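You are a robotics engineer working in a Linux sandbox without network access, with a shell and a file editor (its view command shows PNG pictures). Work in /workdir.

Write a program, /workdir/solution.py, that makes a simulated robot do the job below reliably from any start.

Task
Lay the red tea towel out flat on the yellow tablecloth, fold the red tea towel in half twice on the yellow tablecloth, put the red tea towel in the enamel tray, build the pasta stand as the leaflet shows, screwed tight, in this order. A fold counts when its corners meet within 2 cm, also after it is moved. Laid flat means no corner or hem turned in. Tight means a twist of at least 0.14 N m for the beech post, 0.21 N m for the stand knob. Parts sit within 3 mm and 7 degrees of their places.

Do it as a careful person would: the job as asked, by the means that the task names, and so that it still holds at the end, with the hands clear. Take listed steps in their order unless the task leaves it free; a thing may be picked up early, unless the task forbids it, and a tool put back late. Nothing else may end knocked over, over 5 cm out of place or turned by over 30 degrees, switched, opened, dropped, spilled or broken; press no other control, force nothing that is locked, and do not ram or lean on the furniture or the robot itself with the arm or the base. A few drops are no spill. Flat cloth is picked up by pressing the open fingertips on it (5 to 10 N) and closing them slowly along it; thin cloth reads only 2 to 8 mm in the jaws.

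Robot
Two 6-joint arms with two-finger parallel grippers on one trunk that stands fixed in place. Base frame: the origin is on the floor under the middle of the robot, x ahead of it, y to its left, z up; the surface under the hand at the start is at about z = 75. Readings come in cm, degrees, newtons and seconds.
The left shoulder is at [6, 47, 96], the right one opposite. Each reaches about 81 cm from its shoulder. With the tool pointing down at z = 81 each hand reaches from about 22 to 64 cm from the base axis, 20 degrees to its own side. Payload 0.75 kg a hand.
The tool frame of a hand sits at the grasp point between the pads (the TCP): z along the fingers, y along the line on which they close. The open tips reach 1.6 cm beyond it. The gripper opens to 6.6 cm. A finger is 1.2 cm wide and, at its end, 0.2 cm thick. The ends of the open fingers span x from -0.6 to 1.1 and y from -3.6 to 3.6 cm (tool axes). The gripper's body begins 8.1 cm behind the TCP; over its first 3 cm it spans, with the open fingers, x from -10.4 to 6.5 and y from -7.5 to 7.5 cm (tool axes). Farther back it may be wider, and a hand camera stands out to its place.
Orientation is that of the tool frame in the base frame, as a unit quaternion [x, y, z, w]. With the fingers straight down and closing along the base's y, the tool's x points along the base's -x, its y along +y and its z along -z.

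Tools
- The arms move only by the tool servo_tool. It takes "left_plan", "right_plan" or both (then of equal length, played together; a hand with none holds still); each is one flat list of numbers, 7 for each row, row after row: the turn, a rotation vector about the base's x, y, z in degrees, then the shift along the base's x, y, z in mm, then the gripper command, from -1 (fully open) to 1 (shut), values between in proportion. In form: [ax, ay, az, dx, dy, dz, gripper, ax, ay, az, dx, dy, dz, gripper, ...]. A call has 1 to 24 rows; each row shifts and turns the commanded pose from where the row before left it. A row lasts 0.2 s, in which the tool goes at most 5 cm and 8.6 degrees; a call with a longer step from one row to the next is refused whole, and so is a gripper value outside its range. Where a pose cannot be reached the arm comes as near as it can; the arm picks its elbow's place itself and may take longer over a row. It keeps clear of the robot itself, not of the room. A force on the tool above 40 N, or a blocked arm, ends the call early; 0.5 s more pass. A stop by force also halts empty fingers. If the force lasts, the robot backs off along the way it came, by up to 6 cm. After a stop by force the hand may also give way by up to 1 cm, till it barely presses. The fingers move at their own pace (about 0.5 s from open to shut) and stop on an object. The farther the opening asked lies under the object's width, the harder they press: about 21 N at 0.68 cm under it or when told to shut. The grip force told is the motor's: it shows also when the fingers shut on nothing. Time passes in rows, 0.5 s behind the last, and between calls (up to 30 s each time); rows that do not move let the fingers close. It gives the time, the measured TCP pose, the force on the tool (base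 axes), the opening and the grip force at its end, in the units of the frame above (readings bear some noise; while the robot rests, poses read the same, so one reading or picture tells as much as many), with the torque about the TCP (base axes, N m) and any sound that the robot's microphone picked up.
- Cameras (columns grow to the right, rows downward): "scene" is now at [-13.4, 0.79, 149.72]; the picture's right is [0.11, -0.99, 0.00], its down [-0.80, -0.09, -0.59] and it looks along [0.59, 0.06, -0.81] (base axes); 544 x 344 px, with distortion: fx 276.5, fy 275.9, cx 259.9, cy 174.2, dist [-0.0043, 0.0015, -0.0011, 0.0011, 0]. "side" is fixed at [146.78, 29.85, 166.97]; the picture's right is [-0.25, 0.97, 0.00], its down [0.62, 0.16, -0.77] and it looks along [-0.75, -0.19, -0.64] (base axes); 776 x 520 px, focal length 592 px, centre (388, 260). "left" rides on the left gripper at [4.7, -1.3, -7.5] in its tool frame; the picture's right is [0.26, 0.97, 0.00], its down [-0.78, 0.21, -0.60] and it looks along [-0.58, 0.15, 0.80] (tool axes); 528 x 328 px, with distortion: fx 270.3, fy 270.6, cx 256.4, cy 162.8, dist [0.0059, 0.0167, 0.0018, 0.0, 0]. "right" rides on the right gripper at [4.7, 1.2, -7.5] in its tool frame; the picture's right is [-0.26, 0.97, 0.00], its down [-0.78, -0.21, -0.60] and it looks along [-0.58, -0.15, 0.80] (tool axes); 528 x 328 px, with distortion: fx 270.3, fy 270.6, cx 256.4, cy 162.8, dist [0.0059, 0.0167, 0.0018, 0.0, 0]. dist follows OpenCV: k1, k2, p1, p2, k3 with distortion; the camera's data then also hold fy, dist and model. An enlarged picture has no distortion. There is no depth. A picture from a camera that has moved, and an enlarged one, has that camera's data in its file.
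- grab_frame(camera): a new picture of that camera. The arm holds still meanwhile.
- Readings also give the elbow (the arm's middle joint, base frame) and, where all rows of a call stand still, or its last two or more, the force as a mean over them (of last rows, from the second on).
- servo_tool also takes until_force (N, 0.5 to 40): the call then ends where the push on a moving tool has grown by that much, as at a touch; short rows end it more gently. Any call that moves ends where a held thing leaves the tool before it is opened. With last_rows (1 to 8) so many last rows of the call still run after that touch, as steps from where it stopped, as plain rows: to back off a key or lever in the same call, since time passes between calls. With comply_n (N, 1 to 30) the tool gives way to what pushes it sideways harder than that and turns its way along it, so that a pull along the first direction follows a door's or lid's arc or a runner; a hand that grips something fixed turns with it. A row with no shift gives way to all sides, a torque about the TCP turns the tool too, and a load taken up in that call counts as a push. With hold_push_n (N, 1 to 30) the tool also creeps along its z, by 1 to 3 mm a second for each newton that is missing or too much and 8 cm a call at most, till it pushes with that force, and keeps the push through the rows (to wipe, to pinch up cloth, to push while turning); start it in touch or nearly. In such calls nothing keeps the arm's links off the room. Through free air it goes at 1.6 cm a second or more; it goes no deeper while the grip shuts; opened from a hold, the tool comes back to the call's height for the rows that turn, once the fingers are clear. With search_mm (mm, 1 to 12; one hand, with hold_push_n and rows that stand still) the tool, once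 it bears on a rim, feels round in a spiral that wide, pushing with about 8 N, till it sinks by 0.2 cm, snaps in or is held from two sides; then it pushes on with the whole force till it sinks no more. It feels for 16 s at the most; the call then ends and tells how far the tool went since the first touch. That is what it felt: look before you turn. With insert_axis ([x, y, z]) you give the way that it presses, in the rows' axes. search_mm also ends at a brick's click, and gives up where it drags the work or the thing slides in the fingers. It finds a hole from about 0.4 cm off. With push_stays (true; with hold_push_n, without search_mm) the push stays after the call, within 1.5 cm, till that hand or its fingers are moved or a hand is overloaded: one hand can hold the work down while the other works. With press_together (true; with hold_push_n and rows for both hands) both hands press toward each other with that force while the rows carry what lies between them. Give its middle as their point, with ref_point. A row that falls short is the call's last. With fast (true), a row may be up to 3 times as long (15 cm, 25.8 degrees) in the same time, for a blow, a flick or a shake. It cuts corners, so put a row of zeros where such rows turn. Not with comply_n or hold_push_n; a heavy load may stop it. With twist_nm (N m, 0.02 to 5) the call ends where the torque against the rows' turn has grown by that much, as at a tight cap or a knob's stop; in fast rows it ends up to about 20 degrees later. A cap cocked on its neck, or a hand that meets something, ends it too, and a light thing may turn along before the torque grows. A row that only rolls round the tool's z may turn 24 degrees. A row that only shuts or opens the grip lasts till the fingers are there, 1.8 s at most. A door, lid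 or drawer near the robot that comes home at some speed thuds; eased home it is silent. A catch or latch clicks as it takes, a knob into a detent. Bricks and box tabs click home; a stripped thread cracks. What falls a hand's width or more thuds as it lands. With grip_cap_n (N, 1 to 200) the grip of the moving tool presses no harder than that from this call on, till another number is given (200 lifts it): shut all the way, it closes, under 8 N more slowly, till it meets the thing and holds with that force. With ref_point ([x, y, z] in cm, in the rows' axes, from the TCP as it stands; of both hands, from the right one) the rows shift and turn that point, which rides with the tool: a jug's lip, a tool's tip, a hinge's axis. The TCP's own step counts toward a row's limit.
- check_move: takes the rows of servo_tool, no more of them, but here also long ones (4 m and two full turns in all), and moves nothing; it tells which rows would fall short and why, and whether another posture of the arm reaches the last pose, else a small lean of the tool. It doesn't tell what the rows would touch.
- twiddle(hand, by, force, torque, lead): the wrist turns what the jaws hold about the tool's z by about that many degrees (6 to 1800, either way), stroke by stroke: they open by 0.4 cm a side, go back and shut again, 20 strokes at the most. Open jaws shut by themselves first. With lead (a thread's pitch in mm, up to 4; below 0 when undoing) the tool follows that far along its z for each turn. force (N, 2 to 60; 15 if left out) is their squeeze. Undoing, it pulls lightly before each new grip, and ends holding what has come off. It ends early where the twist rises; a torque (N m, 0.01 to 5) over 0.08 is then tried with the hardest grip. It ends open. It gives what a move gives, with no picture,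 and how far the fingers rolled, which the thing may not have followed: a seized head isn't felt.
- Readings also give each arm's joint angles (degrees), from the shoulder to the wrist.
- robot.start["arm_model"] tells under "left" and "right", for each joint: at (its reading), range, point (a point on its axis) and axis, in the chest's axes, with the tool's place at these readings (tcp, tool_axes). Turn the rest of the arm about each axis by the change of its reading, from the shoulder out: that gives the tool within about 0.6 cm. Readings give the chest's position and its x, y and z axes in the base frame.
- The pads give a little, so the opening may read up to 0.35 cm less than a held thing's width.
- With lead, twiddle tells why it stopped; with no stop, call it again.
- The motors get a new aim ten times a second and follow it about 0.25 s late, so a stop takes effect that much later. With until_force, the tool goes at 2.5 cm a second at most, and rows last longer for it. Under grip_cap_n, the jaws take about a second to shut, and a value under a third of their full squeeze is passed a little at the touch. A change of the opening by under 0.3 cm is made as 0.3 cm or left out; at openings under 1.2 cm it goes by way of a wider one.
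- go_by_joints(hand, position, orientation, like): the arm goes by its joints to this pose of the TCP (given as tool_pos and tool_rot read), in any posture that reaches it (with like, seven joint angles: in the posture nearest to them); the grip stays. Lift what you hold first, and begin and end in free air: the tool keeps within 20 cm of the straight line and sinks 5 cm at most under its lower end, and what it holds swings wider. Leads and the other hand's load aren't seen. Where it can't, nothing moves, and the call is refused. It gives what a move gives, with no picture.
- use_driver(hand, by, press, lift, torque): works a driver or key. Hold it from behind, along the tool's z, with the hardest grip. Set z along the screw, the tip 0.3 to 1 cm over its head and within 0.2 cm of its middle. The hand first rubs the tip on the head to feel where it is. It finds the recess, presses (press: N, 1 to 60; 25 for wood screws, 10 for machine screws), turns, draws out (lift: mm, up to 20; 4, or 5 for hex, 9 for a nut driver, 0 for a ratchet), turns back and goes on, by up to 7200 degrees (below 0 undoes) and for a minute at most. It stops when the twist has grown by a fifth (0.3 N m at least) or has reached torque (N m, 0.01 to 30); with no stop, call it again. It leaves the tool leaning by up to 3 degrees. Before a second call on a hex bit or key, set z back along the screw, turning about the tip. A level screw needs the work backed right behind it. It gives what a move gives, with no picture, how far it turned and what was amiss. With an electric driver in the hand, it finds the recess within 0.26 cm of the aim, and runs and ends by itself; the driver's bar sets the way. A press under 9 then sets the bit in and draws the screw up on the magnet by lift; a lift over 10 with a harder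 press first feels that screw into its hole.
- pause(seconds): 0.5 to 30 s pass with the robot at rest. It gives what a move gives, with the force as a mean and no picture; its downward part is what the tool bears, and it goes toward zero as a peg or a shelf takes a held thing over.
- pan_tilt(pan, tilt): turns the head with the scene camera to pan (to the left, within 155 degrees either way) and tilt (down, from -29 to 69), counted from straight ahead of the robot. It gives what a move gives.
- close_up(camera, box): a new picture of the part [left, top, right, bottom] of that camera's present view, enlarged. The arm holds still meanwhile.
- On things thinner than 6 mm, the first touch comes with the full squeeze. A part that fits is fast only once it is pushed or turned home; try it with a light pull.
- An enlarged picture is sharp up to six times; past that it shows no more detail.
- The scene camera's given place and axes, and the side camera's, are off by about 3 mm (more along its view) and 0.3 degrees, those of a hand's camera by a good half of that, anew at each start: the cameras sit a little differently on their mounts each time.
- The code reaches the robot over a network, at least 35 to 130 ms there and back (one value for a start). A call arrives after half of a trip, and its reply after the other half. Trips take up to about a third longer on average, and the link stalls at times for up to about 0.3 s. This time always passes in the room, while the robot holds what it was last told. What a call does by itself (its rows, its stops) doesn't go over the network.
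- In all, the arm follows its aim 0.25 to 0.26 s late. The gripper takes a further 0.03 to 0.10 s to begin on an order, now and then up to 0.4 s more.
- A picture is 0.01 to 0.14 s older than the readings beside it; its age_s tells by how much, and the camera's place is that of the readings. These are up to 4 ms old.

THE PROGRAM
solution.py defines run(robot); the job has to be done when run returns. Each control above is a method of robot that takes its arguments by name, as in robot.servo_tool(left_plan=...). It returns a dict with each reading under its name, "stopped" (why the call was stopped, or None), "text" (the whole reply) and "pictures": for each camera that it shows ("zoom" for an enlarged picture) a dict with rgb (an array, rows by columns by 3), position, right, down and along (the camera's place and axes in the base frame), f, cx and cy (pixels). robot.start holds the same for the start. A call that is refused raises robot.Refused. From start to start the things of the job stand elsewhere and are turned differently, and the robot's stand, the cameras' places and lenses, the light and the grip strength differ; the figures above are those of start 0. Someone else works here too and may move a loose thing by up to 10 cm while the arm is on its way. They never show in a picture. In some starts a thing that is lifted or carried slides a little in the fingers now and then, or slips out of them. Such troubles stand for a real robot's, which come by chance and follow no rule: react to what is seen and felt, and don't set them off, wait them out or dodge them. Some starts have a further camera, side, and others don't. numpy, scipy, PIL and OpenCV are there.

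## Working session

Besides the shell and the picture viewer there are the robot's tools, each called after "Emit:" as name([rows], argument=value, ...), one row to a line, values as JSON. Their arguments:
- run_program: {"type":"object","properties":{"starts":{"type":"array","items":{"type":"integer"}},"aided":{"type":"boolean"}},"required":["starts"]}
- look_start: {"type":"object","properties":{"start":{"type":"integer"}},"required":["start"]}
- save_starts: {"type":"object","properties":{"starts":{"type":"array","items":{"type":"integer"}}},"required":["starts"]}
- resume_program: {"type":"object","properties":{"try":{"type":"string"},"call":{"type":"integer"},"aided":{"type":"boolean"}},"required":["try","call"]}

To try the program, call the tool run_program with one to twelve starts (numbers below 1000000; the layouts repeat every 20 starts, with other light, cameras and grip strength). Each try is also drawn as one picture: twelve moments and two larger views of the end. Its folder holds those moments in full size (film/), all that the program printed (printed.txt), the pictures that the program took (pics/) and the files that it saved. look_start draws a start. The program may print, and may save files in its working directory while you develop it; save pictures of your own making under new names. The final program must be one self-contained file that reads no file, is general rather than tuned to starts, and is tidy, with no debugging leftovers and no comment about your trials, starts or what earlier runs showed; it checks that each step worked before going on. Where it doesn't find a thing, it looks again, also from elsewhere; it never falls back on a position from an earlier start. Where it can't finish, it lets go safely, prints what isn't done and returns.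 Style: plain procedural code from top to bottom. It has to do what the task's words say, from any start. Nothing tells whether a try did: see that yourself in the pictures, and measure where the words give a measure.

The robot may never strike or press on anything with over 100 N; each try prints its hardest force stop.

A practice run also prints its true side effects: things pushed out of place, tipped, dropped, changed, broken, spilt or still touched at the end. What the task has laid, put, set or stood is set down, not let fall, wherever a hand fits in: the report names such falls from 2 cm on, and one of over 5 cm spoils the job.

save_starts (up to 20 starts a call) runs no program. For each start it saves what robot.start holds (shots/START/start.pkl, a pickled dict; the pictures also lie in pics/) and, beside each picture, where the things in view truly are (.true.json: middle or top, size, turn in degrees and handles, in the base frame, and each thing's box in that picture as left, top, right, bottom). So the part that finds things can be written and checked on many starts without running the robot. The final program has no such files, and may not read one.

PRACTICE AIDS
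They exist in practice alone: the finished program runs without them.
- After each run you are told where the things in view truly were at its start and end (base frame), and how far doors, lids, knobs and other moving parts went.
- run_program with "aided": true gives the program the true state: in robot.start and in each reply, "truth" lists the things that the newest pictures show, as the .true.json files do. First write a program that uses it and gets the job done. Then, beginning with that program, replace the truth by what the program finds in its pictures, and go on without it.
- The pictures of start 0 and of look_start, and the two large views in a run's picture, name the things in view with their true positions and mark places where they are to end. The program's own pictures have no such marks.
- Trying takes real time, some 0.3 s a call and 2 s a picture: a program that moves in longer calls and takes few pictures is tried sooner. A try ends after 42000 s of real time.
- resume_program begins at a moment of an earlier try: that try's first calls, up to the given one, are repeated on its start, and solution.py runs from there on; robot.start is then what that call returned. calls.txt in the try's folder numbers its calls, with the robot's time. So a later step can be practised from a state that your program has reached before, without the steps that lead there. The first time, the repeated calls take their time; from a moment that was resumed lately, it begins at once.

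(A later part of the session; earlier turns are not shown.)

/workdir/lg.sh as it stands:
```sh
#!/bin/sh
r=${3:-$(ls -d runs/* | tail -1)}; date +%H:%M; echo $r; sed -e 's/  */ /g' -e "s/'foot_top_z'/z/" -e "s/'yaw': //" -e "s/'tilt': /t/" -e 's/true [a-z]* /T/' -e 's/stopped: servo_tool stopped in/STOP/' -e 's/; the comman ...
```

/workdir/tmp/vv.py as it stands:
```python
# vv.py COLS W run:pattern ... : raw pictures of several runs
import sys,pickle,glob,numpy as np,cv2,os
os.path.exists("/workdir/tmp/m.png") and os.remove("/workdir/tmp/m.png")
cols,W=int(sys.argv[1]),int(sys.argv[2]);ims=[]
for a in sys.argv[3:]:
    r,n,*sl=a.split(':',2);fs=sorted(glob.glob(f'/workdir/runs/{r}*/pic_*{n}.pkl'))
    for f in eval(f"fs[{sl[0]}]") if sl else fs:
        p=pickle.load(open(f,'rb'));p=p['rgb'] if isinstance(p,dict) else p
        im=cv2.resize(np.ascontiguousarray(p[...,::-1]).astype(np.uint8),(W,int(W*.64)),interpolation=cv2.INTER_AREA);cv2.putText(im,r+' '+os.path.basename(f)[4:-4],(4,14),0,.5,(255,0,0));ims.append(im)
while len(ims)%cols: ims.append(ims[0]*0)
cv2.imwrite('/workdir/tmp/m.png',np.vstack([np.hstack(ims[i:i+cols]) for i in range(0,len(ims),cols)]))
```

```bash
cd /workdir; sed -n 600,830p src/towel.py; cat src/main.py
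```

```text
    rise(HANDS, TABLE + 5, rest=0)


def measured(*size, within=2.5):
    """The corners of the towel, which has to have that length and width; it is drawn up first if it hangs over the table's edge."""
    corners = see_towel()["corners"]
    if corners[::3, 0].min() < S["edge"] + 0.3 and sides_of(corners)[::2].min() < size[0] - 2:
        draw_up(size[0])
        corners = see_towel()["corners"]
    log('sides', sides_of(corners)); errs('now')
    need(abs(sides_of(corners) - np.tile(size, 2)).max() < within, "the towel does not lie evenly")
    return corners


def fold_once():
    """Lays the towel's far half over its near one."""
    length, width = TOWEL
    measured(length, width)
    swing_over(take_far_edge(push_out(length), length, 1) - 0.4, length, 0.3, -20, SPARE[1])


def fold_again():
    """Folds the doubled towel in half; the outer layer has the longer way round the crease."""
    length, width = TOWEL[1], TOWEL[0] / 2
    measured(length, width, within=3)
    swing_over(take_far_edge(push_out(length), length, 2), length, 0.0, 9, SPARE[2], 0.65)
    brush_off()


def turn_round():
    """Drags the once folded towel round by the left end of its crease, till its right side faces the robot."""
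    corners = measured(TOWEL[0] / 2, TOWEL[1], within=4.5)
    stroke([inside_corner(corners, 2), *(on_table(*at) for at in TURN)], -60)


def pat(corner, inward):
    """Wipes open and presses down a corner that a grip has left curled up."""
    yaw, top = bearing(corner - shoulder("left")), corner[2] - TABLE
    travel({"left": fingertips("left", corner + 4.5 * inward, top + 3, yaw, 0)}, TABLE + 8, opening=0, rest=0)
    for way in (((4.5, 0.7), (2.5, 0.3)), ((2.3, 1.0), (1.4, 0.3))):
        carry({"left": [fingertips("left", corner + at * inward, top + height, yaw, 0) for at, height in way]}, 1.0, 0)
        bear({"left": still([0] * 3)}, 3)
        hs('pat')
    rise(["left"], TABLE + 5, rest=0)
    errs('PATTED')


def from_above(point, yaw):
    """A picture of the left hand's camera from straight over point, looking on toward yaw."""
    R = tool(yaw, -22)
    travel({"left": (drawn_in("left", point + 30 * UP - R @ S["mount"]["left"]["eye"], R, 2), R)}, TABLE + 8, opening=OPEN, rest=3)
    return look("left")


def see_layers(corner, inward, beside, fold):
    """Looks at a corner of the folded towel; returns the corner, how far the top layer ends short of it, and how much more than half the length lies under that."""
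    half, yaw = TOWEL[fold - 1] / 2, closing_along(inward, corner, "left")
    m = table_map(from_above(corner + 2 * beside + (half - 5) * inward - 7 * heading(yaw), yaw), corner[2] + 0.3)
    outline = places(largest(cloth_at(m, corner)), corner[2])
    edge = edge_at(outline, edge_at(outline, corner + 3.5 * inward, beside) + 3 * beside, inward)
    over = apart(edge, edge_at(outline, edge, -inward)) - half
    least = max(2 * over - 2.4 if fold == 1 else over - 0.5, -0.6)
    short = (np.angle(stripes_at(m, edge, inward, 4.2) / S["stripes"][fold]) / (2 * np.pi) * STRIPE - least) % STRIPE + least
    return edge - 3 * beside, short, over


def jog(edge, way, short):
    """One finger pins what shows beyond the top layer at that point of the edge, and the other draws the top layer up to it."""
    inset, wide, slope = max(0.42, short - 1.6), 5.0, 5
    by = min(short - inset + 0.7, 2.3)
    R = rot(slope * np.cross(way, UP)) @ tool(closing_along(way, edge, "left"))
    p = edge + (inset + wide / 2 + 0.15) * way - R @ FINGERTIP
    travel({"left": (p - 1.5 * way + 4.5 * UP, R)}, TABLE + 8, opening=wide)
    p = p + edge_off("left", edge, way) * way
    for height in (2.5, 0.6):
        reach({"left": (p + height * UP, R)}, 0.3, 1.5)
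    hs('down')
    press({"left": slope * np.sign(R[:, 1] @ way)}, 6)
    hs('pressed'); peek(True)
    S["grip"]["left"] = wide - by
    bear({"left": sum((row((ORIGIN, LEVEL), (-by / 8 * way, LEVEL), wide - by * k / 4) for k in range(1, 5)), [])}, 6)
    peek(True)
    shift("left", 2.5 * UP + 0.6 * way, rest=0)


def even_up(k, crease, fold, floor=0.0):
    """Makes the layers meet at the towel's corner k, which lies across that fold from the corner crease; tells whether they do."""
    corners = see_towel()["corners"] + floor * UP
    beside = unit(corners[crease - 2] - corners[k])
    inward = np.cross(beside, UP) * np.sign(np.cross(beside, UP) @ (corners[crease] - corners[k]))
    corner, short, over = see_layers(corners[k], inward, beside, fold)
    for _ in range(2):
        if short > 1.15 - 0.25 * fold and not floor:
            jog(corner + 4 * beside, unit(inward - 0.4 * (fold - 1) * beside), short)
            errs('JOGGED')
        pat(corner + 0.4 * inward + 0.4 * fold * UP, unit(inward + beside))
        corner, short, over = see_layers(corner, inward, beside, fold)
        if short < 0.9 + 2 * floor:
            break
    return short < 1.3 + 2 * floor + S["leeway"] and over < 0.7 + S["leeway"] / 2


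def see_packet():
    """The corners of the twice folded towel."""
    towel = see_towel()
    size = np.sort(cv2.minAreaRect(towel["outline"][:, :2].astype(np.float32))[1])
    log('packet', size); errs('now')
    need(abs(size - np.sort(TOWEL) / 2 - 0.5).max() < 3, "the towel is not folded evenly")
    return towel["corners"]


def slide_to_side():
    """Slides the folded towel to the table's left side till its four corners stand out over it; returns where to take them, and how it is turned."""
    for _ in range(4):
        m = table_map(from_above(on_table(-2, 48.5) + 6 * UP, 20), TABLE)
        side = S.setdefault("side", step_in(m, m["tints"][1], 1, (on_table(3, 55), (S["edge"] + 18, AREA[1][1] - 1, TABLE))))
        x, y, _ = places(np.dstack(np.indices(m["towel"].shape))).transpose(2, 0, 1)
        within = (x > S["edge"] + 1) & (y < side - 1.5)
        if (m["towel"] & within).sum() * CELL ** 2 < 150:
            m = see_towel()["map"]
        outline = largest(m["towel"] & within)
        need(len(outline) > 100, "the towel is not to be seen")
        S["towel"], (tip, yaw) = places(outline), open_corner(m, filled(outline, within))
        start, end = tip - PINNED * heading(yaw + DIAGONAL), vec(S["edge"] + 8.8, side - 1.4, TABLE)
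        log('overhang', side, 'tip', tip, 'yaw', yaw, end - start); tw('seen')
        if start[1] > end[1] - 2.5:
            return vec(tip[0] + 0.8, side + 0.7, TABLE - 0.1), yaw
        stroke(np.linspace(start, end, 3), np.clip(68 - yaw, -apart(start, end), apart(start, end)), 1.5)
    raise Failed("the towel's corners do not stand out over the table's side")


def take_stack(point):
    """The left hand takes the four corners by their faces, one finger under them, and lifts the towel till it hangs from them."""
    for yaw in range(20, 70, 2):
        R = rot(-75 * heading(yaw)) @ tool(yaw)
        if posture("left", point + vec(0, 1.2, -1.2) - R @ FINGERTIP, R) is not None:
            break
    rolled, before = R @ rot(-14 * UP), vec(-6, 1.5, 0)
    travel({"left": (point + before - rolled @ FINGERTIP, rolled)}, TABLE + 16, opening=OPEN)
    log('yaw', yaw); hs('before'); peek(True); tw('before')
    reach({"left": (point - rolled @ FINGERTIP, rolled)}, 0.3, 1.2)
    hs('round'); peek(True); tw('round')
    grip("left", 0, grip_cap_n=SQUEEZE)
    if grip("left", 0) < 0.15:
        let_go("left", width=OPEN)
        shift("left", before)
        raise Failed("the hand did not get hold of the towel's corners")
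    hs('clamped'); peek(True); errs('CLAMPED')
    path = [(point + vec(0, -back, up), rot(dip * heading(10)) @ R) for back, up, dip in ((0, 3, 10), (2, 9, 48), (7, 25, 48))]
    need(carry({"left": [(p - R @ FINGERTIP, R) for p, R in path]}, 1.5), "the towel slipped from the hand")
    hs('hangs'); errs('HANGS'); tw('hangs')


def lay_in_tray():
    """Lifts the folded towel by its corners and lays it down trailing along the tray's diagonal."""
    tray = see_tray()
    point, turned = slide_to_side()
    take_stack(point)
    middle, yaw = tray_in(see_table()) or tray
    log('tray', middle, yaw)
    held, R, back = tips("left"), pose("left")[1], -heading(yaw + DIAGONAL)
    start, end = at_height(middle + 13.5 * back, held[2]), middle - 7.2 * back + (0.8 + angle(R[:, 2], -UP) / 20) * UP
    R = rot(min(yaw - turned - 2, 42) * UP) @ R
    for way in ([start], [at_height(start, TABLE + 21.5), (start + end) / 2 - 1.5 * UP], [end]):
        need(carry({"left": [(p - R @ FINGERTIP, R) for p in way]}, 1.2, rest=3), "the towel slipped from the hand")
        hs('carried'); errs('CARRIED'); tw('carried')
    let_go("left", width=2.4)
    shift("left", -5 * R[:, 2], step=1.0)
    sz('in', middle, 13); errs('IN'); tw('in')


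def in_tray():
    middle, yaw = see_tray()
    outline = places(largest(table_map(see_table(), TABLE + 1)["checks"]))
    log('in tray', abs((outline - middle) @ rot(yaw * UP)).max(0))
    return len(outline) and (abs((outline - middle) @ rot(yaw * UP))[:, :2] < vec(*TRAY) / 2 + 1.8).all()


def fold_and_stow():
    """Slides the tray aside to make room for the towel's steps, and back after them."""
    S["leeway"] = S.get("leeway", -0.1) + 0.1
    attempt(move_tray, (on_table(31.5, TOWEL[1] + 10.5 + TRAY[0] / 2), 90))
    attempt(lay_flat, tries=10)
    attempt(fold_once)
    attempt(turn_out_hem, 14.5)
    checkpoint('fold1')
    attempt(turn_round)
    checkpoint('turned')
    need(attempt(even_up, 3, 0, 1) and attempt(even_up, 2, 1, 1), "the corners do not meet after the first fold")
    checkpoint('even1')
    attempt(fold_again)
    attempt(turn_out_hem, 16.5)
    checkpoint('fold2')
    see_packet()
    need(attempt(even_up, 3, 2, 2), "the corners do not meet after the second fold")
    checkpoint('even2')
    attempt(lay_in_tray)
    checkpoint('in')
    need(in_tray(), "the towel is not in the tray")
    attempt(move_tray, S["home"])
    need(attempt(even_up, 2, 1, 2, 0.4) and in_tray(), "the corners do not meet in the tray")


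def make_room():
    """Finds the free part of the tablecloth; if the right hand could not work there, pushes the board with the stand's parts a little aside."""
    see_towel()
    S["edge"], S["board"] = free_area(table_map(see_table(), TABLE))
    log('edge', S["edge"], S["board"])
    first, goal = S["board"], max(S["board"] - 3.9, shoulder("right")[1] + 59)
    for _ in range(3 * (first > goal + 1.5)):
        if S["board"] > goal + 0.7:
            stroke([on_table(22, 2.2), on_table(22, goal - S["board"] + 0.4)])
            let_down()
            S["board"] = free_area(table_map(see_table(), TABLE))[1]
            log('board', S["board"])
    if S["board"] != first:
        survey()


def tidy_towel():
    attempt(make_room)
    try:
        attempt(fold_and_stow, tries=6)
    finally:
        if "home" in S:
            attempt(move_tray, S["home"])
    checkpoint('towel'); errs('END')


# ---------------------------------------------------------------- the job

def get_ready():
    """Finds the stand's parts, and learns from looking at them where each arm truly is."""
    mount_cameras(S["robot"].start)
    survey()
    for hand in HANDS:
        calibrate(hand, VIEWS[hand])
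        log(hand, S['errors'][hand])
        park(hand)
    checkpoint('cal')


def give_up():
    """Sets down what the hands hold, and takes them clear."""
    for hand in HANDS:
        try:
            if S["grip"][hand] < S["opening"][hand] - 0.08 and tips(hand)[2] > TABLE + 2 and S["held"].get(hand, [""])[0] != "stand":
                shift(hand, (TABLE + 2 - tips(hand)[2]) * UP, until_force=12)
            let_go(hand, width=OPEN)
            park(hand, height=min(pose(hand)[0][2] + 6, TABLE + 40))
        except Failed as problem:
            print(f"The {hand} hand stays where it is: {problem}.")


def run(robot):
    setup(robot)
    steps = {get_ready: "finding the things", tidy_towel: "laying the towel flat, folding it twice and putting it in the tray", build_stand: "building the pasta stand"}
    for step, what in list(steps.items()):
        try:
            step()
            del steps[step]
        except Failed as problem:
            log('FAILED', problem); checkpoint('failed')
            print(f"Gave up {what}, because {problem}.")
            give_up()
        if get_ready in steps:
            break
    print(f"Not done: {'; '.join(steps.values())}." if steps else "The folded towel is in the tray and the pasta stand is built.")
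```

```bash
cd /workdir; cat src/cloth.py; ls runs 2>/dev/null | tail -3; cat lr.sh
```

```text
# ---------------------------------------------------------------- seeing the towel

AREA, CELL = ((16, 80), (-2, 88)), 0.2
TOWEL, STRIPE = (38.0, 28.0), 3.0
TRAY, RIM = (24.6, 19.1), 2.9


def disc(radius):
    n = 2 * int(round(radius / CELL)) + 1
    return cv2.getStructuringElement(cv2.MORPH_ELLIPSE, (n, n))


def cells(points):
    """Rows and columns in a map of the area."""
    return (np.asarray(points)[..., :2] - vec(AREA[0][0], AREA[1][0])) / CELL


def places(cells, z=TABLE):
    xy = np.asarray(cells) * CELL + vec(AREA[0][0], AREA[1][0])
    return np.concatenate([xy, np.full_like(xy[..., :1], z)], -1)


def largest(mask):
    """The outline of the largest patch of a map, as rows and columns."""
    outlines = cv2.findContours(mask.astype(np.uint8), cv2.RETR_EXTERNAL, cv2.CHAIN_APPROX_NONE)[0]
    return max(outlines, key=cv2.contourArea)[:, 0, ::-1] if outlines else np.zeros((0, 2), int)


def filled(outline, like):
    return cv2.fillPoly(np.zeros(like.shape[:2], np.uint8), [np.round(outline[:, ::-1]).astype(np.int32)], 1) > 0


def tints(rgb, shown):
    """How much redder, bluer and lighter than the tablecloth each place is."""
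    r, g, b = np.log(cv2.GaussianBlur(rgb.astype(np.float32) + 6, (0, 0), 0.7)).transpose(2, 0, 1)
    yellow = shown & (r - g < 0.35) & (g - b > 0.2) & (r > 4.7)
    return [c - np.median(c[yellow if yellow.any() else shown]) for c in (r - g, b - g, r)]


def table_map(pic, z=TABLE + 0.2):
    """Maps of where the picture shows the towel, the part of it between its red stripes, and the bare tablecloth."""
    rgb, _, shown = top_view(pic, z, CELL, AREA)
    redder, bluer, lighter = tints(rgb, shown)
    red = shown & (redder > 0.3) & (bluer > 0.12) & (lighter > -1.1)
    checks = largest(cv2.morphologyEx(red.astype(np.uint8), cv2.MORPH_CLOSE, disc(1.3)))
    towel = core = np.zeros_like(red)
    if len(checks) > 40:
        core = filled(checks, red)
        near = cv2.dilate(core.astype(np.uint8), disc(1.8)) > 0
        usual = np.median(bluer[core])
        glare = np.interp(rgb[..., 1], (222, 245), (0, 0.1))
        pale = (bluer > 0.55 * usual + glare) & (bluer < usual + 0.09) & (lighter > -0.33)
        towel = filled(largest(cv2.morphologyEx((core | near & pale).astype(np.uint8), cv2.MORPH_OPEN, disc(0.2))), red)
    bare = shown & (abs(redder) < 0.2) & (bluer < 0.13 + 0.25 * np.minimum(lighter, 0))
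    return dict(towel=towel, checks=core, bare=bare, shown=shown, tints=(redder, bluer, lighter))


def four_corners(outline):
    """The four points of an outline that span the most of it, counter-clockwise from above."""
    hull = outline[ConvexHull(outline).vertices].astype(float)
    gap = hull[None] - hull[:, None]
    side = gap[:, :, None, 0] * gap[:, None, :, 1] - gap[:, :, None, 1] * gap[:, None, :, 0]
    a, c = np.unravel_index(np.argmax(side.max(2) - side.min(2)), side.shape[:2])
    return hull[[a, side[a, c].argmin(), c, side[a, c].argmax()]]


def open_corner(m, where):
    """Where the four corners of the twice folded towel are, judged by its creases, and the bearing of its stripes; where is the map of it."""
    points, red = places(np.argwhere(where)), m["tints"][0][where]
    yaw = max(range(25, 115), key=lambda yaw: abs((red - red.mean()) @ np.exp(2j * np.pi / STRIPE * points @ rot(yaw * UP))).sum())
    creases = np.percentile(points @ rot(yaw * UP), 4, axis=0)
    return rot(yaw * UP) @ (creases + vec(TOWEL[0] / 2 - 1.2, TOWEL[1] / 2 - 1.2, 0)), yaw


def corner_at(outline, guess, a, b):
    """The corner near guess whose edges leave it along a and b, and how much of its tip is missing; or None."""
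    near = outline[np.linalg.norm(outline - guess, axis=1) < 10]
    if len(near) < 30:
        return None
    tip, sides = near[np.argmin(near @ (a + b))], []
    for along, inward in ((a, b), (b, a)):
        far, off = (outline - tip) @ along, (outline - tip) @ inward
        on = (far > 3) & (far < 8) & (abs(off) < 3)
        if on.sum() < 12:
            return None
        slope, first = np.polyfit(far[on], off[on], 1)
        sides.append((tip + first * inward, along + slope * inward))
    (p, u), (q, v) = sides
    corner = p + u * np.linalg.lstsq(np.c_[u, -v], q - p, rcond=None)[0][0]
    return corner, np.linalg.norm(near - corner, axis=1).min()


def sharp_corners(outline, corners):
    """The corners of a four-sided outline more exactly, and how much is missing of their tips."""
    found = [corner_at(outline, corners[k], unit(corners[k - 1] - corners[k]), unit(corners[k - 3] - corners[k])) or (corners[k], 9.0) for k in range(4)]
    return np.array([p if cut < 2 else corner for (p, cut), corner in zip(found, corners)]), vec(*(cut for _, cut in found))


def sides_of(corners):
    return np.linalg.norm(np.roll(corners, -1, 0) - corners, axis=1)


def edge_at(outline, point, inward):
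    """Where the line through point along inward enters the outline."""
    along = ((outline - point) @ inward)[abs((outline - point) @ np.cross(UP, inward)) < 0.8]
    need(len(along), "the towel's edge is not to be seen")
    return point + along.min() * inward


def stripes_at(m, edge, inward, deep):
    """How the towel's stripes lie that deep inside a point of its edge: a complex number that turns once as they shift inward by one."""
    off, red = places(np.argwhere(m["towel"]), edge[2]) - edge, m["tints"][0][m["towel"]]
    weights = np.exp(-np.sum((off - deep * inward) ** 2, 1) / 2.9)
    return np.average((red - np.average(red, weights=weights)) * np.exp(2j * np.pi * (off @ inward) / STRIPE), weights=weights)


def stripes_along(towel, k):
    """The same for the whole edge of the flat towel that begins at its corner k."""
    a, b = towel["corners"][k:k + 2]
    inward = np.cross(UP, unit(b - a))
    return np.mean([stripes_at(towel["map"], edge_at(towel["outline"], point, inward), inward, 2) for point in np.linspace(a, b, 10)[1:-1]])


def step_in(m, tint, axis, box):
    """Where along that axis within the box a tint rises the most."""
    seen = cv2.erode((m["shown"] & ~m["towel"]).astype(np.uint8), disc(1.0)) > 0
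    (top, left), (bottom, right) = cells(box).astype(int)
    steps = (cv2.Sobel(cv2.GaussianBlur(tint, (0, 0), 1.5), -1, axis, 1 - axis) * seen)[top:bottom, left:right]
    return box[0][axis] + CELL * np.argmax(steps.mean(1 - axis))


def free_area(m):
    """Where the table begins along x, and where the board with the stand's parts ends along y."""
    _, bluer, lighter = m["tints"]
    return step_in(m, lighter, 0, ((17, 8), (30, 60))) + 0.3, step_in(m, lighter / 3 - bluer, 1, ((30, -1), (56, 20))) + 0.3


def tray_in(pic):
    """The middle of the tray and the way its length points, found by its blue rim; or None."""
    m = table_map(pic, TABLE + RIM)
    redder, bluer, lighter = m["tints"]
    blue = cv2.morphologyEx(bluer - redder - lighter / 3, cv2.MORPH_TOPHAT, disc(0.8))
    blue = np.minimum(blue, 0.2) * (m["shown"] & ~m["towel"] & (bluer > 0.2) & (cv2.dilate(lighter, disc(0.8)) > -0.6))
    tries = []
    for yaw in range(-45, 135, 3):
        rim = np.zeros((161, 161), np.float32)
        rim[tuple(np.round(80 + border(ORIGIN, yaw, TRAY, 2)[:, :2] / CELL).astype(int).T)] = 1
        fit = cv2.filter2D(cv2.GaussianBlur(blue, (0, 0), 2), -1, rim, borderType=cv2.BORDER_CONSTANT)
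        tries.append((places(cv2.minMaxLoc(fit)[3][::-1]), yaw))
    for blur in (2, 0.6):
        scores = sample(cv2.GaussianBlur(blue, (0, 0), blur), cells([border(*t, TRAY, 2) for t in tries])[..., ::-1]).mean(1)
        best, line = tries[np.argmax(scores)], np.arange(-4, 5) * 0.12
        tries = [(best[0] + vec(x, y, 0), best[1] + 5 * a) for x in line for y in line for a in line]
    log('rim', float(scores.max()))
    return best if scores.max() > 0.09 else None


def rectangle(middle, yaw, size):
    """Corners counter-clockwise from the near right one."""
    return middle + np.array([a * size[0] * heading(yaw) + b * size[1] * heading(yaw + 90) for a, b in ((-1, -1), (1, -1), (1, 1), (-1, 1))]) / 2


def border(middle, yaw, size, gap=0.0):
    """Points along the sides of a rectangle, but not within gap of its corners."""
    corners = rectangle(middle, yaw, size)
    ends = [(a + gap * unit(b - a), b - gap * unit(b - a)) for a, b in zip(corners, np.roll(corners, -1, 0))]
    return np.vstack([np.linspace(a, b, 14) for a, b in ends])


160_start290
160_start291
160_start298
#!/bin/sh
# lr.sh RUN_startK from to [exclude] [width]
./lg.sh "${4:-zzzz}" ${5:-170} runs/$1 | awk -F'[# ]' -v a=$2 -v b=$3 '$2+0>=a && $2+0<=b' | sed 's/^[0-9]*#//'
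```

```bash
cd /workdir; python3 tmp/vv.py 2 528 160_start280:0343_left 160_start298:0354_left; cat tmp/L.py | head -60
```

```text
import sys,pickle,glob,numpy as np,cv2
sys.path.append('/workdir/tmp'); import u
ns=u.lib('core','vision','parts','cloth','towel','stand'); ns['log']=lambda *a:None
np.set_printoptions(precision=2,suppress=True,linewidth=200)
globals().update({k:v for k,v in ns.items() if not k.startswith('__')})
def state(run,cp):
    S.clear(); S.update(pickle.load(open(f'/workdir/runs/{run}/cp_{cp}.pkl','rb')))
def picture(run,name):
    return pickle.load(open(sorted(glob.glob(f'/workdir/runs/{run}/pic_{name}*.pkl'))[0],'rb'))Traceback (most recent call last):
  File "/workdir/tmp/vv.py", line 11, in <module>
    cv2.imwrite('/workdir/tmp/m.png',np.vstack([np.hstack(ims[i:i+cols]) for i in range(0,len(ims),cols)]))
                                     ~~~~~~~~~^^^^^^^^^^^^^^^^^^^^^^^^^^^^^^^^^^^^^^^^^^^^^^^^^^^^^^^^^^^^
    return _nx.concatenate(arrs, 0, dtype=dtype, casting=casting)
           ~~~~~~~~~~~~~~~^^^^^^^^^^^^^^^^^^^^^^^^^^^^^^^^^^^^^^^
ValueError: need at least one array to concatenate
```

```bash
cd /workdir; cat tmp/vv.py; ls runs/160_start280 | grep -v '^pic_' | head -30; ls runs/160_start280 | grep 'pic_03[45]' ; grep -h overhang runs/160_*/printed.txt runs/157_*/printed.txt | cut -c1-120 | head -70
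```

```text
# vv.py COLS W run:pattern ... : raw pictures of several runs
import sys,pickle,glob,numpy as np,cv2,os
os.path.exists("/workdir/tmp/m.png") and os.remove("/workdir/tmp/m.png")
cols,W=int(sys.argv[1]),int(sys.argv[2]);ims=[]
for a in sys.argv[3:]:
    r,n,*sl=a.split(':',2);fs=sorted(glob.glob(f'/workdir/runs/{r}*/pic_*{n}.pkl'))
    for f in eval(f"fs[{sl[0]}]") if sl else fs:
        p=pickle.load(open(f,'rb'));p=p['rgb'] if isinstance(p,dict) else p
        im=cv2.resize(np.ascontiguousarray(p[...,::-1]).astype(np.uint8),(W,int(W*.64)),interpolation=cv2.INTER_AREA);cv2.putText(im,r+' '+os.path.basename(f)[4:-4],(4,14),0,.5,(255,0,0));ims.append(im)
while len(ims)%cols: ims.append(ims[0]*0)
cv2.imwrite('/workdir/tmp/m.png',np.vstack([np.hstack(ims[i:i+cols]) for i in range(0,len(ims),cols)]))
calls.txt
cp_cal.pkl
cp_drawn1.pkl
cp_drawn2.pkl
cp_even1.pkl
cp_even2.pkl
cp_flat.pkl
cp_fold1.pkl
cp_fold2.pkl
cp_foot.pkl
cp_hub.pkl
cp_knob.pkl
cp_post.pkl
cp_released.pkl
cp_rod0.pkl
cp_rod1.pkl
cp_rod2.pkl
cp_rod3.pkl
cp_rod4.pkl
cp_rod5.pkl
cp_rod6.pkl
cp_rod7.pkl
cp_screwed.pkl
cp_tight.pkl
cp_towel.pkl
cp_turned.pkl
cp_washer.pkl
film
film.png
log.txt
pic_0341_left.pkl
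pic_0343_scene.pkl
pic_0345_scene.pkl
pic_0354_left.pkl
pic_0356_scene.pkl
```

```bash
cd /workdir; for d in runs/160_* runs/157_*; do echo -n "$d "; grep -h overhang $d/log.txt | head -1 | cut -c1-110; echo; done | grep overhang; ls runs/160_start298 | grep 'pic_03[45]'; ls runs | wc -l; df -h /workdir | tail -1
```

```text
runs/160_start280 [594#343 1294] overhang 85.1 tip [25.2 32.2 75. ] yaw 89 [ 2.68 55.73  0.  ]
runs/160_start281 [710#385 1659] overhang 76.5 tip [27.28 32.82 75.  ] yaw 84 [ 0.98 46.76  0.  ]
runs/160_start282 [658#373 1691] overhang 77.1 tip [40.38 33.27 75.  ] yaw 41 [-8.55 47.51  0.  ]
runs/160_start283 [563#309 1215] overhang 77.7 tip [41.22 30.29 75.  ] yaw 25 [-7.24 50.58  0.  ]
runs/160_start284 [653#372 1558] overhang 76.7 tip [27.83 29.5  75.  ] yaw 98 [-1.17 49.51  0.  ]
runs/160_start287 [592#336 1292] overhang 76.9 tip [28.23 31.62 75.  ] yaw 93 [-0.63 47.9   0.  ]
runs/160_start288 [633#365 1389] overhang 77.1 tip [28.62 32.07 75.  ] yaw 85 [-0.04 48.06  0.  ]
runs/160_start291 [688#397 1480] overhang 76.7 tip [27.65 33.35 75.  ] yaw 84 [ 0.41 46.43  0.  ]
runs/160_start298 [601#354 1212] overhang 82.9 tip [26.56 32.29 75.  ] yaw 92 [ 1.1  53.28  0.  ]
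runs/157_start260 [616#358 1306] overhang 76.7 tip [26.24 31.33 75.  ] yaw 94 [ 1.48 47.92  0.  ]
runs/157_start261 [536#307 1065] overhang 77.3 tip [27.89 32.85 75.  ] yaw 87 [ 0.34 47.39  0.  ]
runs/157_start262 [575#314 1185] overhang 76.3 tip [27.4 31.  75. ] yaw 90 [ 0.01 48.08  0.  ]
runs/157_start264 [527#304 1088] overhang 77.9 tip [27.84 32.06 75.  ] yaw 96 [ 0.15 48.27  0.  ]
runs/157_start265 [555#317 1124] overhang 76.5 tip [26.8  32.28 75.  ] yaw 95 [ 1.25 46.72  0.  ]
runs/157_start272 [622#348 1279] overhang 77.3 tip [26.96 31.51 75.  ] yaw 93 [ 1.24 48.41  0.  ]
runs/157_start273 [529#301 1045] overhang 77.1 tip [24.39 32.6  75.  ] yaw 86 [ 3.71 47.49  0.  ]
runs/157_start274 [529#302 1111] overhang 77.9 tip [26.99 29.33 75.  ] yaw 99 [-0.4  50.81  0.  ]
runs/157_start275 [704#407 1450] overhang 76.3 tip [27.3  31.83 75.  ] yaw 85 [ 0.28 47.5   0.  ]
runs/157_start276 [612#343 1271] overhang 76.5 tip [29.28 32.61 75.  ] yaw 85 [-0.49 46.93  0.  ]
runs/157_start277 [519#296 1090] overhang 71.9 tip [28.64 27.14 75.  ] yaw 84 [-0.18 47.84  0.  ]
runs/157_start279 [695#390 1505] overhang 76.5 tip [27.92 32.38 75.  ] yaw 84 [-0.06 47.2   0.  ]
pic_0348_left.pkl
pic_0350_scene.pkl
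pic_0352_left.pkl
pic_0354_scene.pkl
pic_0356_scene.pkl
283
/dev/vda        252G   24G   58G  29% /
```

```bash
cd /workdir; python3 tmp/vv.py 2 528 160_start280:0341_left 160_start298:0352_left 160_start281:0383_left 157_start264:0302_left; ./lr.sh 160_start282 368 392 | cut -c1-150 | head -30
```

```text
369 rim 0.18
369 tray (array([52.88, 61.6 , 75.]), np.float64(87.6))
373 seen 30.0 28.2 75.1 | 31.1 33.0 75.3 | 27.4 28.1 75.1 | 31.6 29.8 77.2 | open 0.27 top 80.0 seen (31.2 11.8) (40.4 13.1) (39.1 33.3) (28.8 29.9)
373 overhang 77.1 tip [40.38 33.27 75.] yaw 41 [-8.55 47.51 0.]
373 seen 30.0 28.2 75.1 | 31.1 33.0 75.3 | 27.4 28.1 75.1 | 31.6 29.8 77.2 | open 0.27 top 80.0 
375 vacated 0.0
377 bear left [39.3 28. 75.3] t-0.03 o0.0 F[-4.1 2.6 6.] right [26.2 -11.1 93.8] t-1.18 o0.0 F[3.9 5.8 -0.2]
379 stroked left [36.2 51.1 75.5] t0.91 o0.0 F[2.5 -2.9 7.8] right [26.2 -11.1 93.8] t-1.18 o0.0 F[4.1 5.3 -1.6]
381 stroked left [31.1 75.7 75.8] t0.13 o0.0 F[-1.6 -6.1 5.3] right [26.2 -11.1 93.8] t-1.19 o0.0 F[3.5 4.7 -0.2]
384 overhang 77.1 tip [32.44 80.58 75.] yaw 61 [-2.42 0.28 0.]
384 seen 23.0 70.7 75.1 | 21.6 75.2 75.3 | 20.9 69.0 74.3 | 23.5 72.5 77.1 | open 0.27 top 80.1 
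385 yaw 46
385 before left [27.3 78.6 74.2] t-53.37 o6.55 F[-0.7 -3.9 3.7] right [26.2 -11.1 93.8] t-1.19 o0.0 F[4.1 5.1 0.5]
386 before 23.0 70.7 75.1 | 21.7 75.3 75.3 | 20.9 69.0 74.4 | 23.5 72.5 77.2 | open 0.27 top 80.1 
387 round left [33.1 77.9 74.7] t-53.62 o6.55 F[-1.1 -0.1 -2.5] right [26.2 -11.1 93.8] t-1.19 o0.0 F[3.3 5.3 -0.9]
388 round 23.0 70.7 75.1 | 21.7 75.3 75.3 | 20.9 69.0 74.4 | 23.5 72.5 77.2 | open 0.27 top 80.1 
390 clamped left [33.3 78.2 75.] t-53.71 o0.3 F[0.7 2. -1.2] right [26.2 -11.1 93.8] t-1.19 o0.0 F[3.7 5.3 -0.2]
391 ERR CLAMPED W6.5 01:5.0(1.3,-4.8,-0.1) 03:2.8(-0.5,-1.9,-2.0) 02:2.7(2.1,1.6,0.7)
```

View /workdir/tmp/m.png

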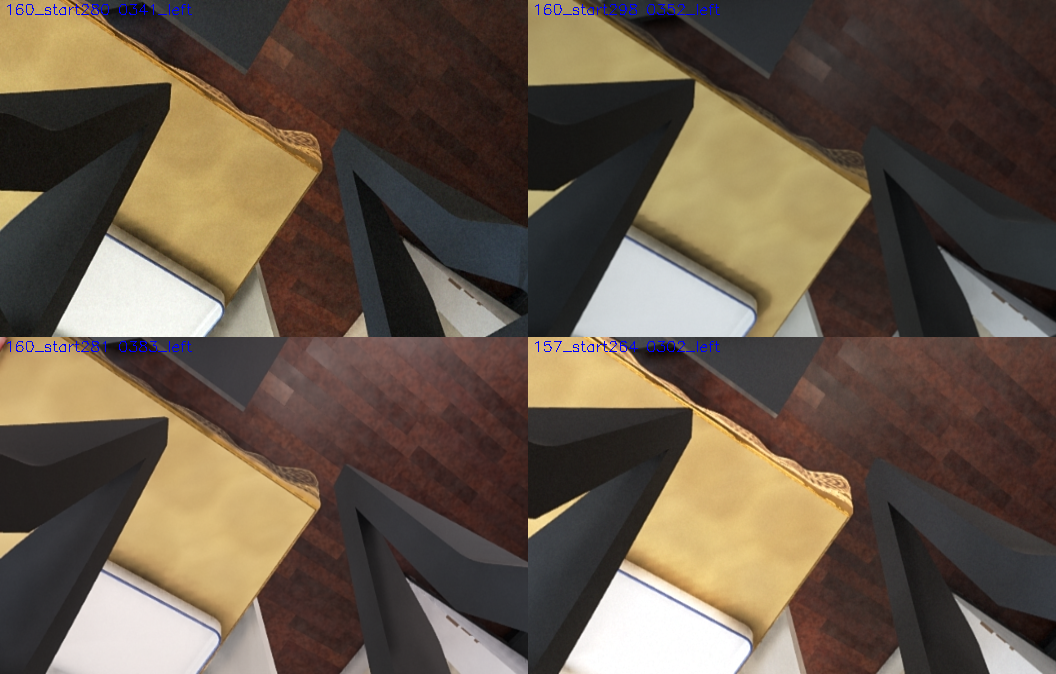

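```bash
cd /workdir; for r in 157_start264 157_start262 160_start298 160_start283; do echo $r; grep -E 'overhang|stroked left|before left|round left|clamped left| before [0-9]' runs/$r/log.txt | awk '/overhang/{f=1} f' | head -9 | cut -c1-135; done; python3 tmp/vv.py 2 528 157_start264:031[4-8]_left 157_start262:032[4-8]_left
```

```text
157_start264
[527#304 1088] overhang 77.9 tip [27.84 32.06 75.  ] yaw 96 [ 0.15 48.27  0.  ]
[540#310 1117]     stroked left [32.1 51.3 75.6] t-1.52 o0.0 F[-3.8 -3.1  6.6] right [ 26.9 -11.5  93.1] t-0.79 o0.0 F[ 3.2  5.1 -0.9]
[546#312 1138]     stroked left [32.2 76.4 76. ] t0.37 o0.0 F[-2.7 -4.3  5.8] right [ 26.9 -11.5  93.1] t-0.78 o0.0 F[ 4.2  5.  -0.7]
[551#315 1146] overhang 77.9 tip [31.73 81.26 75.  ] yaw 63 [-1.09  0.37  0.  ]
[556#316 1149]     before left [26.4 79.5 74.6] t-53.56 o6.58 F[-1.  -4.6  4.1] right [ 26.9 -11.5  93.1] t-0.78 o0.0 F[ 4.   5.1 -1.7]
[556#317 1150] before 32.8 78.8 71.4 | 32.7 80.5 73.5 | 30.4 80.3 73.6 | 30.6 80.7 75.1 | open 0.27 top 78.8 
[558#318 1151]     round left [32.4 78.7 74.6] t-53.53 o6.58 F[-0.6  0.7 -4. ] right [ 26.9 -11.5  93.1] t-0.78 o0.0 F[ 4.   5.2 -1.2]
[564#321 1167]     clamped left [32.6 79.1 75.2] t-53.65 o0.51 F[ 0.6  1.6 -0.7] right [ 26.9 -11.5  93.1] t-0.78 o0.0 F[ 3.2  4.8 -1.1
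157_start262
[575#314 1185] overhang 76.3 tip [27.4 31.  75. ] yaw 90 [ 0.01 48.08  0.  ]
[588#320 1212]     stroked left [30.9 50.2 75.2] t-0.83 o0.0 F[-2.2 -4.6  9.1] right [ 26.5 -11.5  94.1] t-1.32 o0.0 F[ 4.5  6.7 -1.2]
[595#322 1233]     stroked left [31.1 74.8 75.4] t0.06 o0.0 F[-2.5 -4.8  7.2] right [ 26.5 -11.6  94.1] t-1.32 o0.0 F[ 4.9  6.  -0.5]
[600#325 1241] overhang 76.3 tip [31.11 79.41 75.  ] yaw 57 [-0.93  0.68  0.  ]
[606#326 1245]     before left [25.8 77.9 74.3] t-53.48 o6.58 F[-1.4 -6.1  3.6] right [ 26.5 -11.6  94.1] t-1.31 o0.0 F[4.2 5.9 0.2]
[606#327 1245] before 30.8 80.2 73.7 | 30.7 79.8 74.1 | 29.9 79.5 74.4 | 31.6 80.5 75.0 | open 0.28 top 77.5 
[608#328 1247]     round left [31.8 77.  74.7] t-53.65 o6.58 F[-0.7 -0.1 -2.3] right [ 26.5 -11.6  94.1] t-1.31 o0.0 F[4.  5.7 0. ]
[614#331 1262]     clamped left [32.  77.4 75.1] t-53.75 o0.58 F[ 0.8  2.6 -1. ] right [ 26.5 -11.6  94.1] t-1.31 o0.0 F[ 3.8  5.6 -0.2
160_start298
[601#354 1212] overhang 82.9 tip [26.56 32.29 75.  ] yaw 92 [ 1.1  53.28  0.  ]
[614#360 1247]     stroked left [30.4 54.1 75.5] t-1.15 o0.0 F[-4.1 -4.7  7.9] right [ 26.8 -12.3  93.6] t-1.11 o0.0 F[ 3.3  5.1 -0.8]
[622#362 1274]     stroked left [31.5 81.5 76.2] t0.43 o0.0 F[-3.  -5.7  5.9] right [ 26.8 -12.3  93.6] t-1.11 o0.0 F[ 4.2  5.  -0.4]
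[626#365 1283] overhang 82.9 tip [31.39 86.3  75.  ] yaw 63 [-1.35  0.33  0.  ]
[632#366 1288]     before left [26.3 84.4 74.3] t-53.38 o6.6 F[ 0.2 -5.5  4.7] right [ 26.8 -12.3  93.6] t-1.11 o0.0 F[ 3.9  4.8 -1.3]
[632#367 1289] before 29.9 85.0 72.6 | 31.4 85.5 73.2 | 28.5 85.2 73.7 | 30.9 86.0 73.3 | open 0.28 top 77.5 
[635#369 1292]     round left [32.2 83.7 74.9] t-53.76 o6.6 F[-0.2  6.2 -5.5] right [ 26.8 -12.3  93.6] t-1.11 o0.0 F[ 4.4  5.4 -0.8]
[641#372 1309]     clamped left [32.4 84.  75.7] t-54.03 o0.46 F[ 1.1  4.8 -0.4] right [ 26.8 -12.3  93.6] t-1.11 o0.0 F[ 3.3  5.1 -0.6
[675#386 1426] overhang 82.9 tip [31.05 33.82 75.  ] yaw 43 [ 0.8  52.79  0.  ]
160_start283
[563#309 1215] overhang 77.7 tip [41.22 30.29 75.  ] yaw 25 [-7.24 50.58  0.  ]
[577#315 1264]     stroked left [35.9 50.4 75.6] t1.09 o0.0 F[ 3.7 -5.   7.9] right [ 27.3 -11.8  93.4] t-1.03 o0.0 F[ 2.8  5.1 -0.9]
[585#317 1295]     stroked left [32.  76.1 76.1] t0.23 o0.0 F[-2.  -6.9  8.7] right [ 27.3 -11.8  93.4] t-1.03 o0.0 F[ 2.4  4.9 -0.8]
[589#320 1304] overhang 77.7 tip [31.05 80.91 75.  ] yaw 78 [-1.7   0.12  0.  ]
[594#321 1308]     before left [25.9 79.2 74.3] t-53.37 o6.59 F[-1.4 -5.5  2.8] right [ 27.3 -11.8  93.4] t-1.03 o0.0 F[ 3.   4.2 -1.3]
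[594#322 1309] before 21.3 66.5 75.1 | 20.7 66.8 75.2 | 20.3 63.4 74.5 | 20.8 67.0 76.7 | open 0.29 top 79.3 
[597#324 1312]     round left [31.9 78.4 74.9] t-53.67 o6.59 F[ 1.8  6.3 -5.4] right [ 27.3 -11.8  93.4] t-1.03 o0.0 F[ 2.5  4.6 -0.5]
[604#327 1329]     clamped left [32.  78.6 75.3] t-53.78 o0.19 F[ 1.2  3.7 -1.9] right [ 27.3 -11.8  93.4] t-1.03 o0.0 F[ 2.4  4.2 -0.7
```

View /workdir/tmp/m.png

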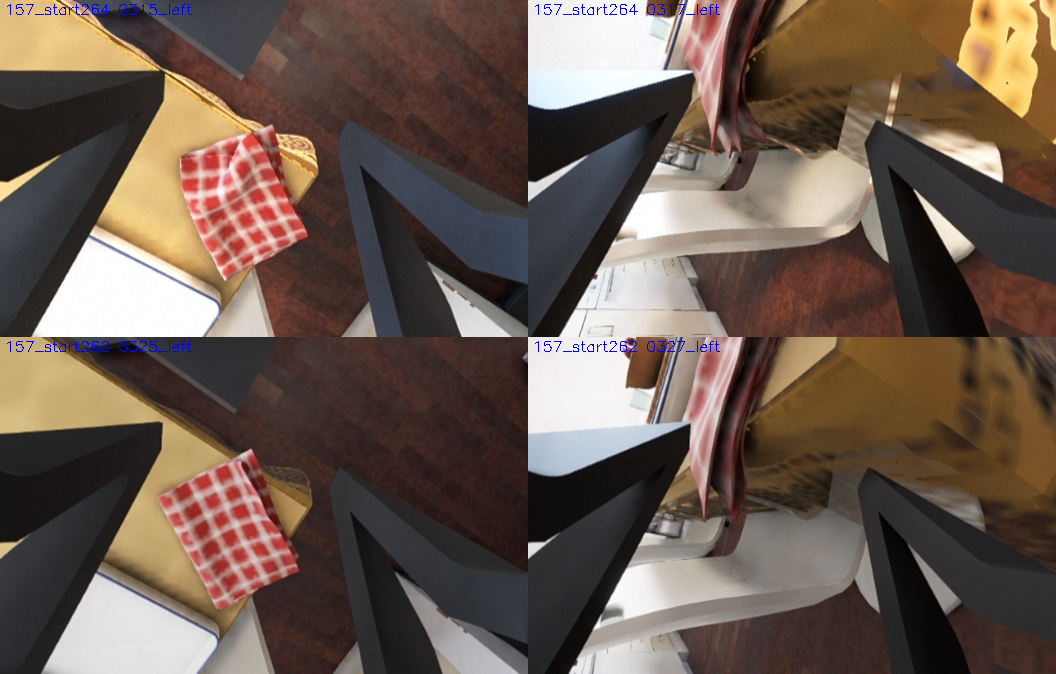

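```bash
cd /workdir; ./lr.sh 160_start298 372 388 zzzz 150 | head -24; echo; ./lr.sh 160_start283 296 312 zzzz 150 | grep -E 'ERR|seen|packet' | head
```

```text
372 clamped left [32.4 84. 75.7] t-54.03 o0.46 F[1.1 4.8 -0.4] right [26.8 -12.3 93.6] t-1.11 o0.0 F[3.3 5.1 -0.6]
373 ERR CLAMPED W2.9 01:1.5(-1.4,0.1,0.4) 03:1.1(-0.9,-0.5,-0.3) 02:1.5(1.4,-0.1,-0.5)
374 hangs left [31.9 76.7 99.4] t-29.93 o0.43 F[-0.6 0.3 -4.2] right [26.8 -12.3 93.6] t-1.11 o0.0 F[2.5 4.7 -1.4]
374 ERR HANGS W3.1 01:1.7(-1.5,-0.4,0.6) 03:1.1(-1.1,-0.1,-0.2) 02:1.4(1.3,0.4,-0.5)
374 hangs 30.4 78.2 101.4 | 31.9 78.7 100.8 | 29.1 77.8 101.9 | 31.5 78.3 101.6 | open 0.12 top 101.9 
375 rim 0.17
375 tray [52.32 61.88 75.] 87.0
377 carried left [59.7 50.8 98.6] t-28.42 o0.43 F[-6.2 1.2 -1.2] right [26.8 -12.3 93.6] t-1.11 o0.0 F[3.4 5.1 -1.1]
377 ERR CARRIED W3.2 01:1.7(-1.3,-0.9,0.6) 03:1.2(-1.1,-0.5,-0.2) 02:1.5(1.1,0.9,-0.4)
377 carried 58.0 51.6 100.9 | 59.3 52.5 100.3 | 56.9 50.8 101.3 | 59.1 52.1 101.1 | open 0.11 top 101.3 
378 carried left [53.9 59. 87.8] t-5.80 o0.43 F[1.7 0.6 2.2] right [26.8 -12.4 93.6] t-1.11 o0.0 F[3.4 4.9 -0.8]
378 ERR CARRIED W3.4 01:1.7(-1.5,-0.6,0.6) 03:1.1(-1.1,0.1,0.0) 02:1.8(1.4,1.1,-0.1)
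378 carried 52.2 59.0 90.2 | 53.7 59.5 89.6 | 50.8 57.9 90.3 | 53.3 58.9 90.2 | open 0.19 top 90.3 
378 AGAIN the left arm does not reach [47.0, 68.0, 80.0]
382 rim 0.15
382 tray (array([52.32, 62. , 75.]), np.float64(86.4))
386 seen 34.3 20.6 75.5 | 34.4 20.6 75.1 | 34.0 16.9 75.1 | 35.2 18.4 75.1 | open 0.16 top 80.5 seen (25.6 10.6) (35.5 19.7) (27.8 29.7) (22.3 23.
386 overhang 82.9 tip [31.05 33.82 75.] yaw 43 [0.8 52.79 0.]
386 seen 34.3 20.6 75.5 | 34.4 20.6 75.1 | 34.0 16.9 75.1 | 35.2 18.4 75.1 | open 0.16 top 80.5 
388 vacated 0.0

300 ERR PATTED W4.9 01:0.7(0.0,-0.7,-0.2) 03:3.1(-0.5,0.0,-3.1) 02:3.3(3.1,1.0,0.0)
309 seen 25.2 28.2 75.2 | 25.2 28.9 75.3 | 22.1 27.2 75.1 | 25.4 28.9 76.7 | open 0.29 top 79.4 seen (30.3 10.1) (42.6 16.0) (38.8 31.4) (22.2 27.
309 seen 25.2 28.2 75.2 | 25.2 28.9 75.3 | 22.1 27.2 75.1 | 25.4 28.9 76.7 | open 0.29 top 79.4 
```

```bash
cd /workdir; python3 tmp/vv.py 3 440 160_start298:036[4-9]_left 160_start283:030[79]_* 160_start283:0320_left
```

```text
(no output)
```

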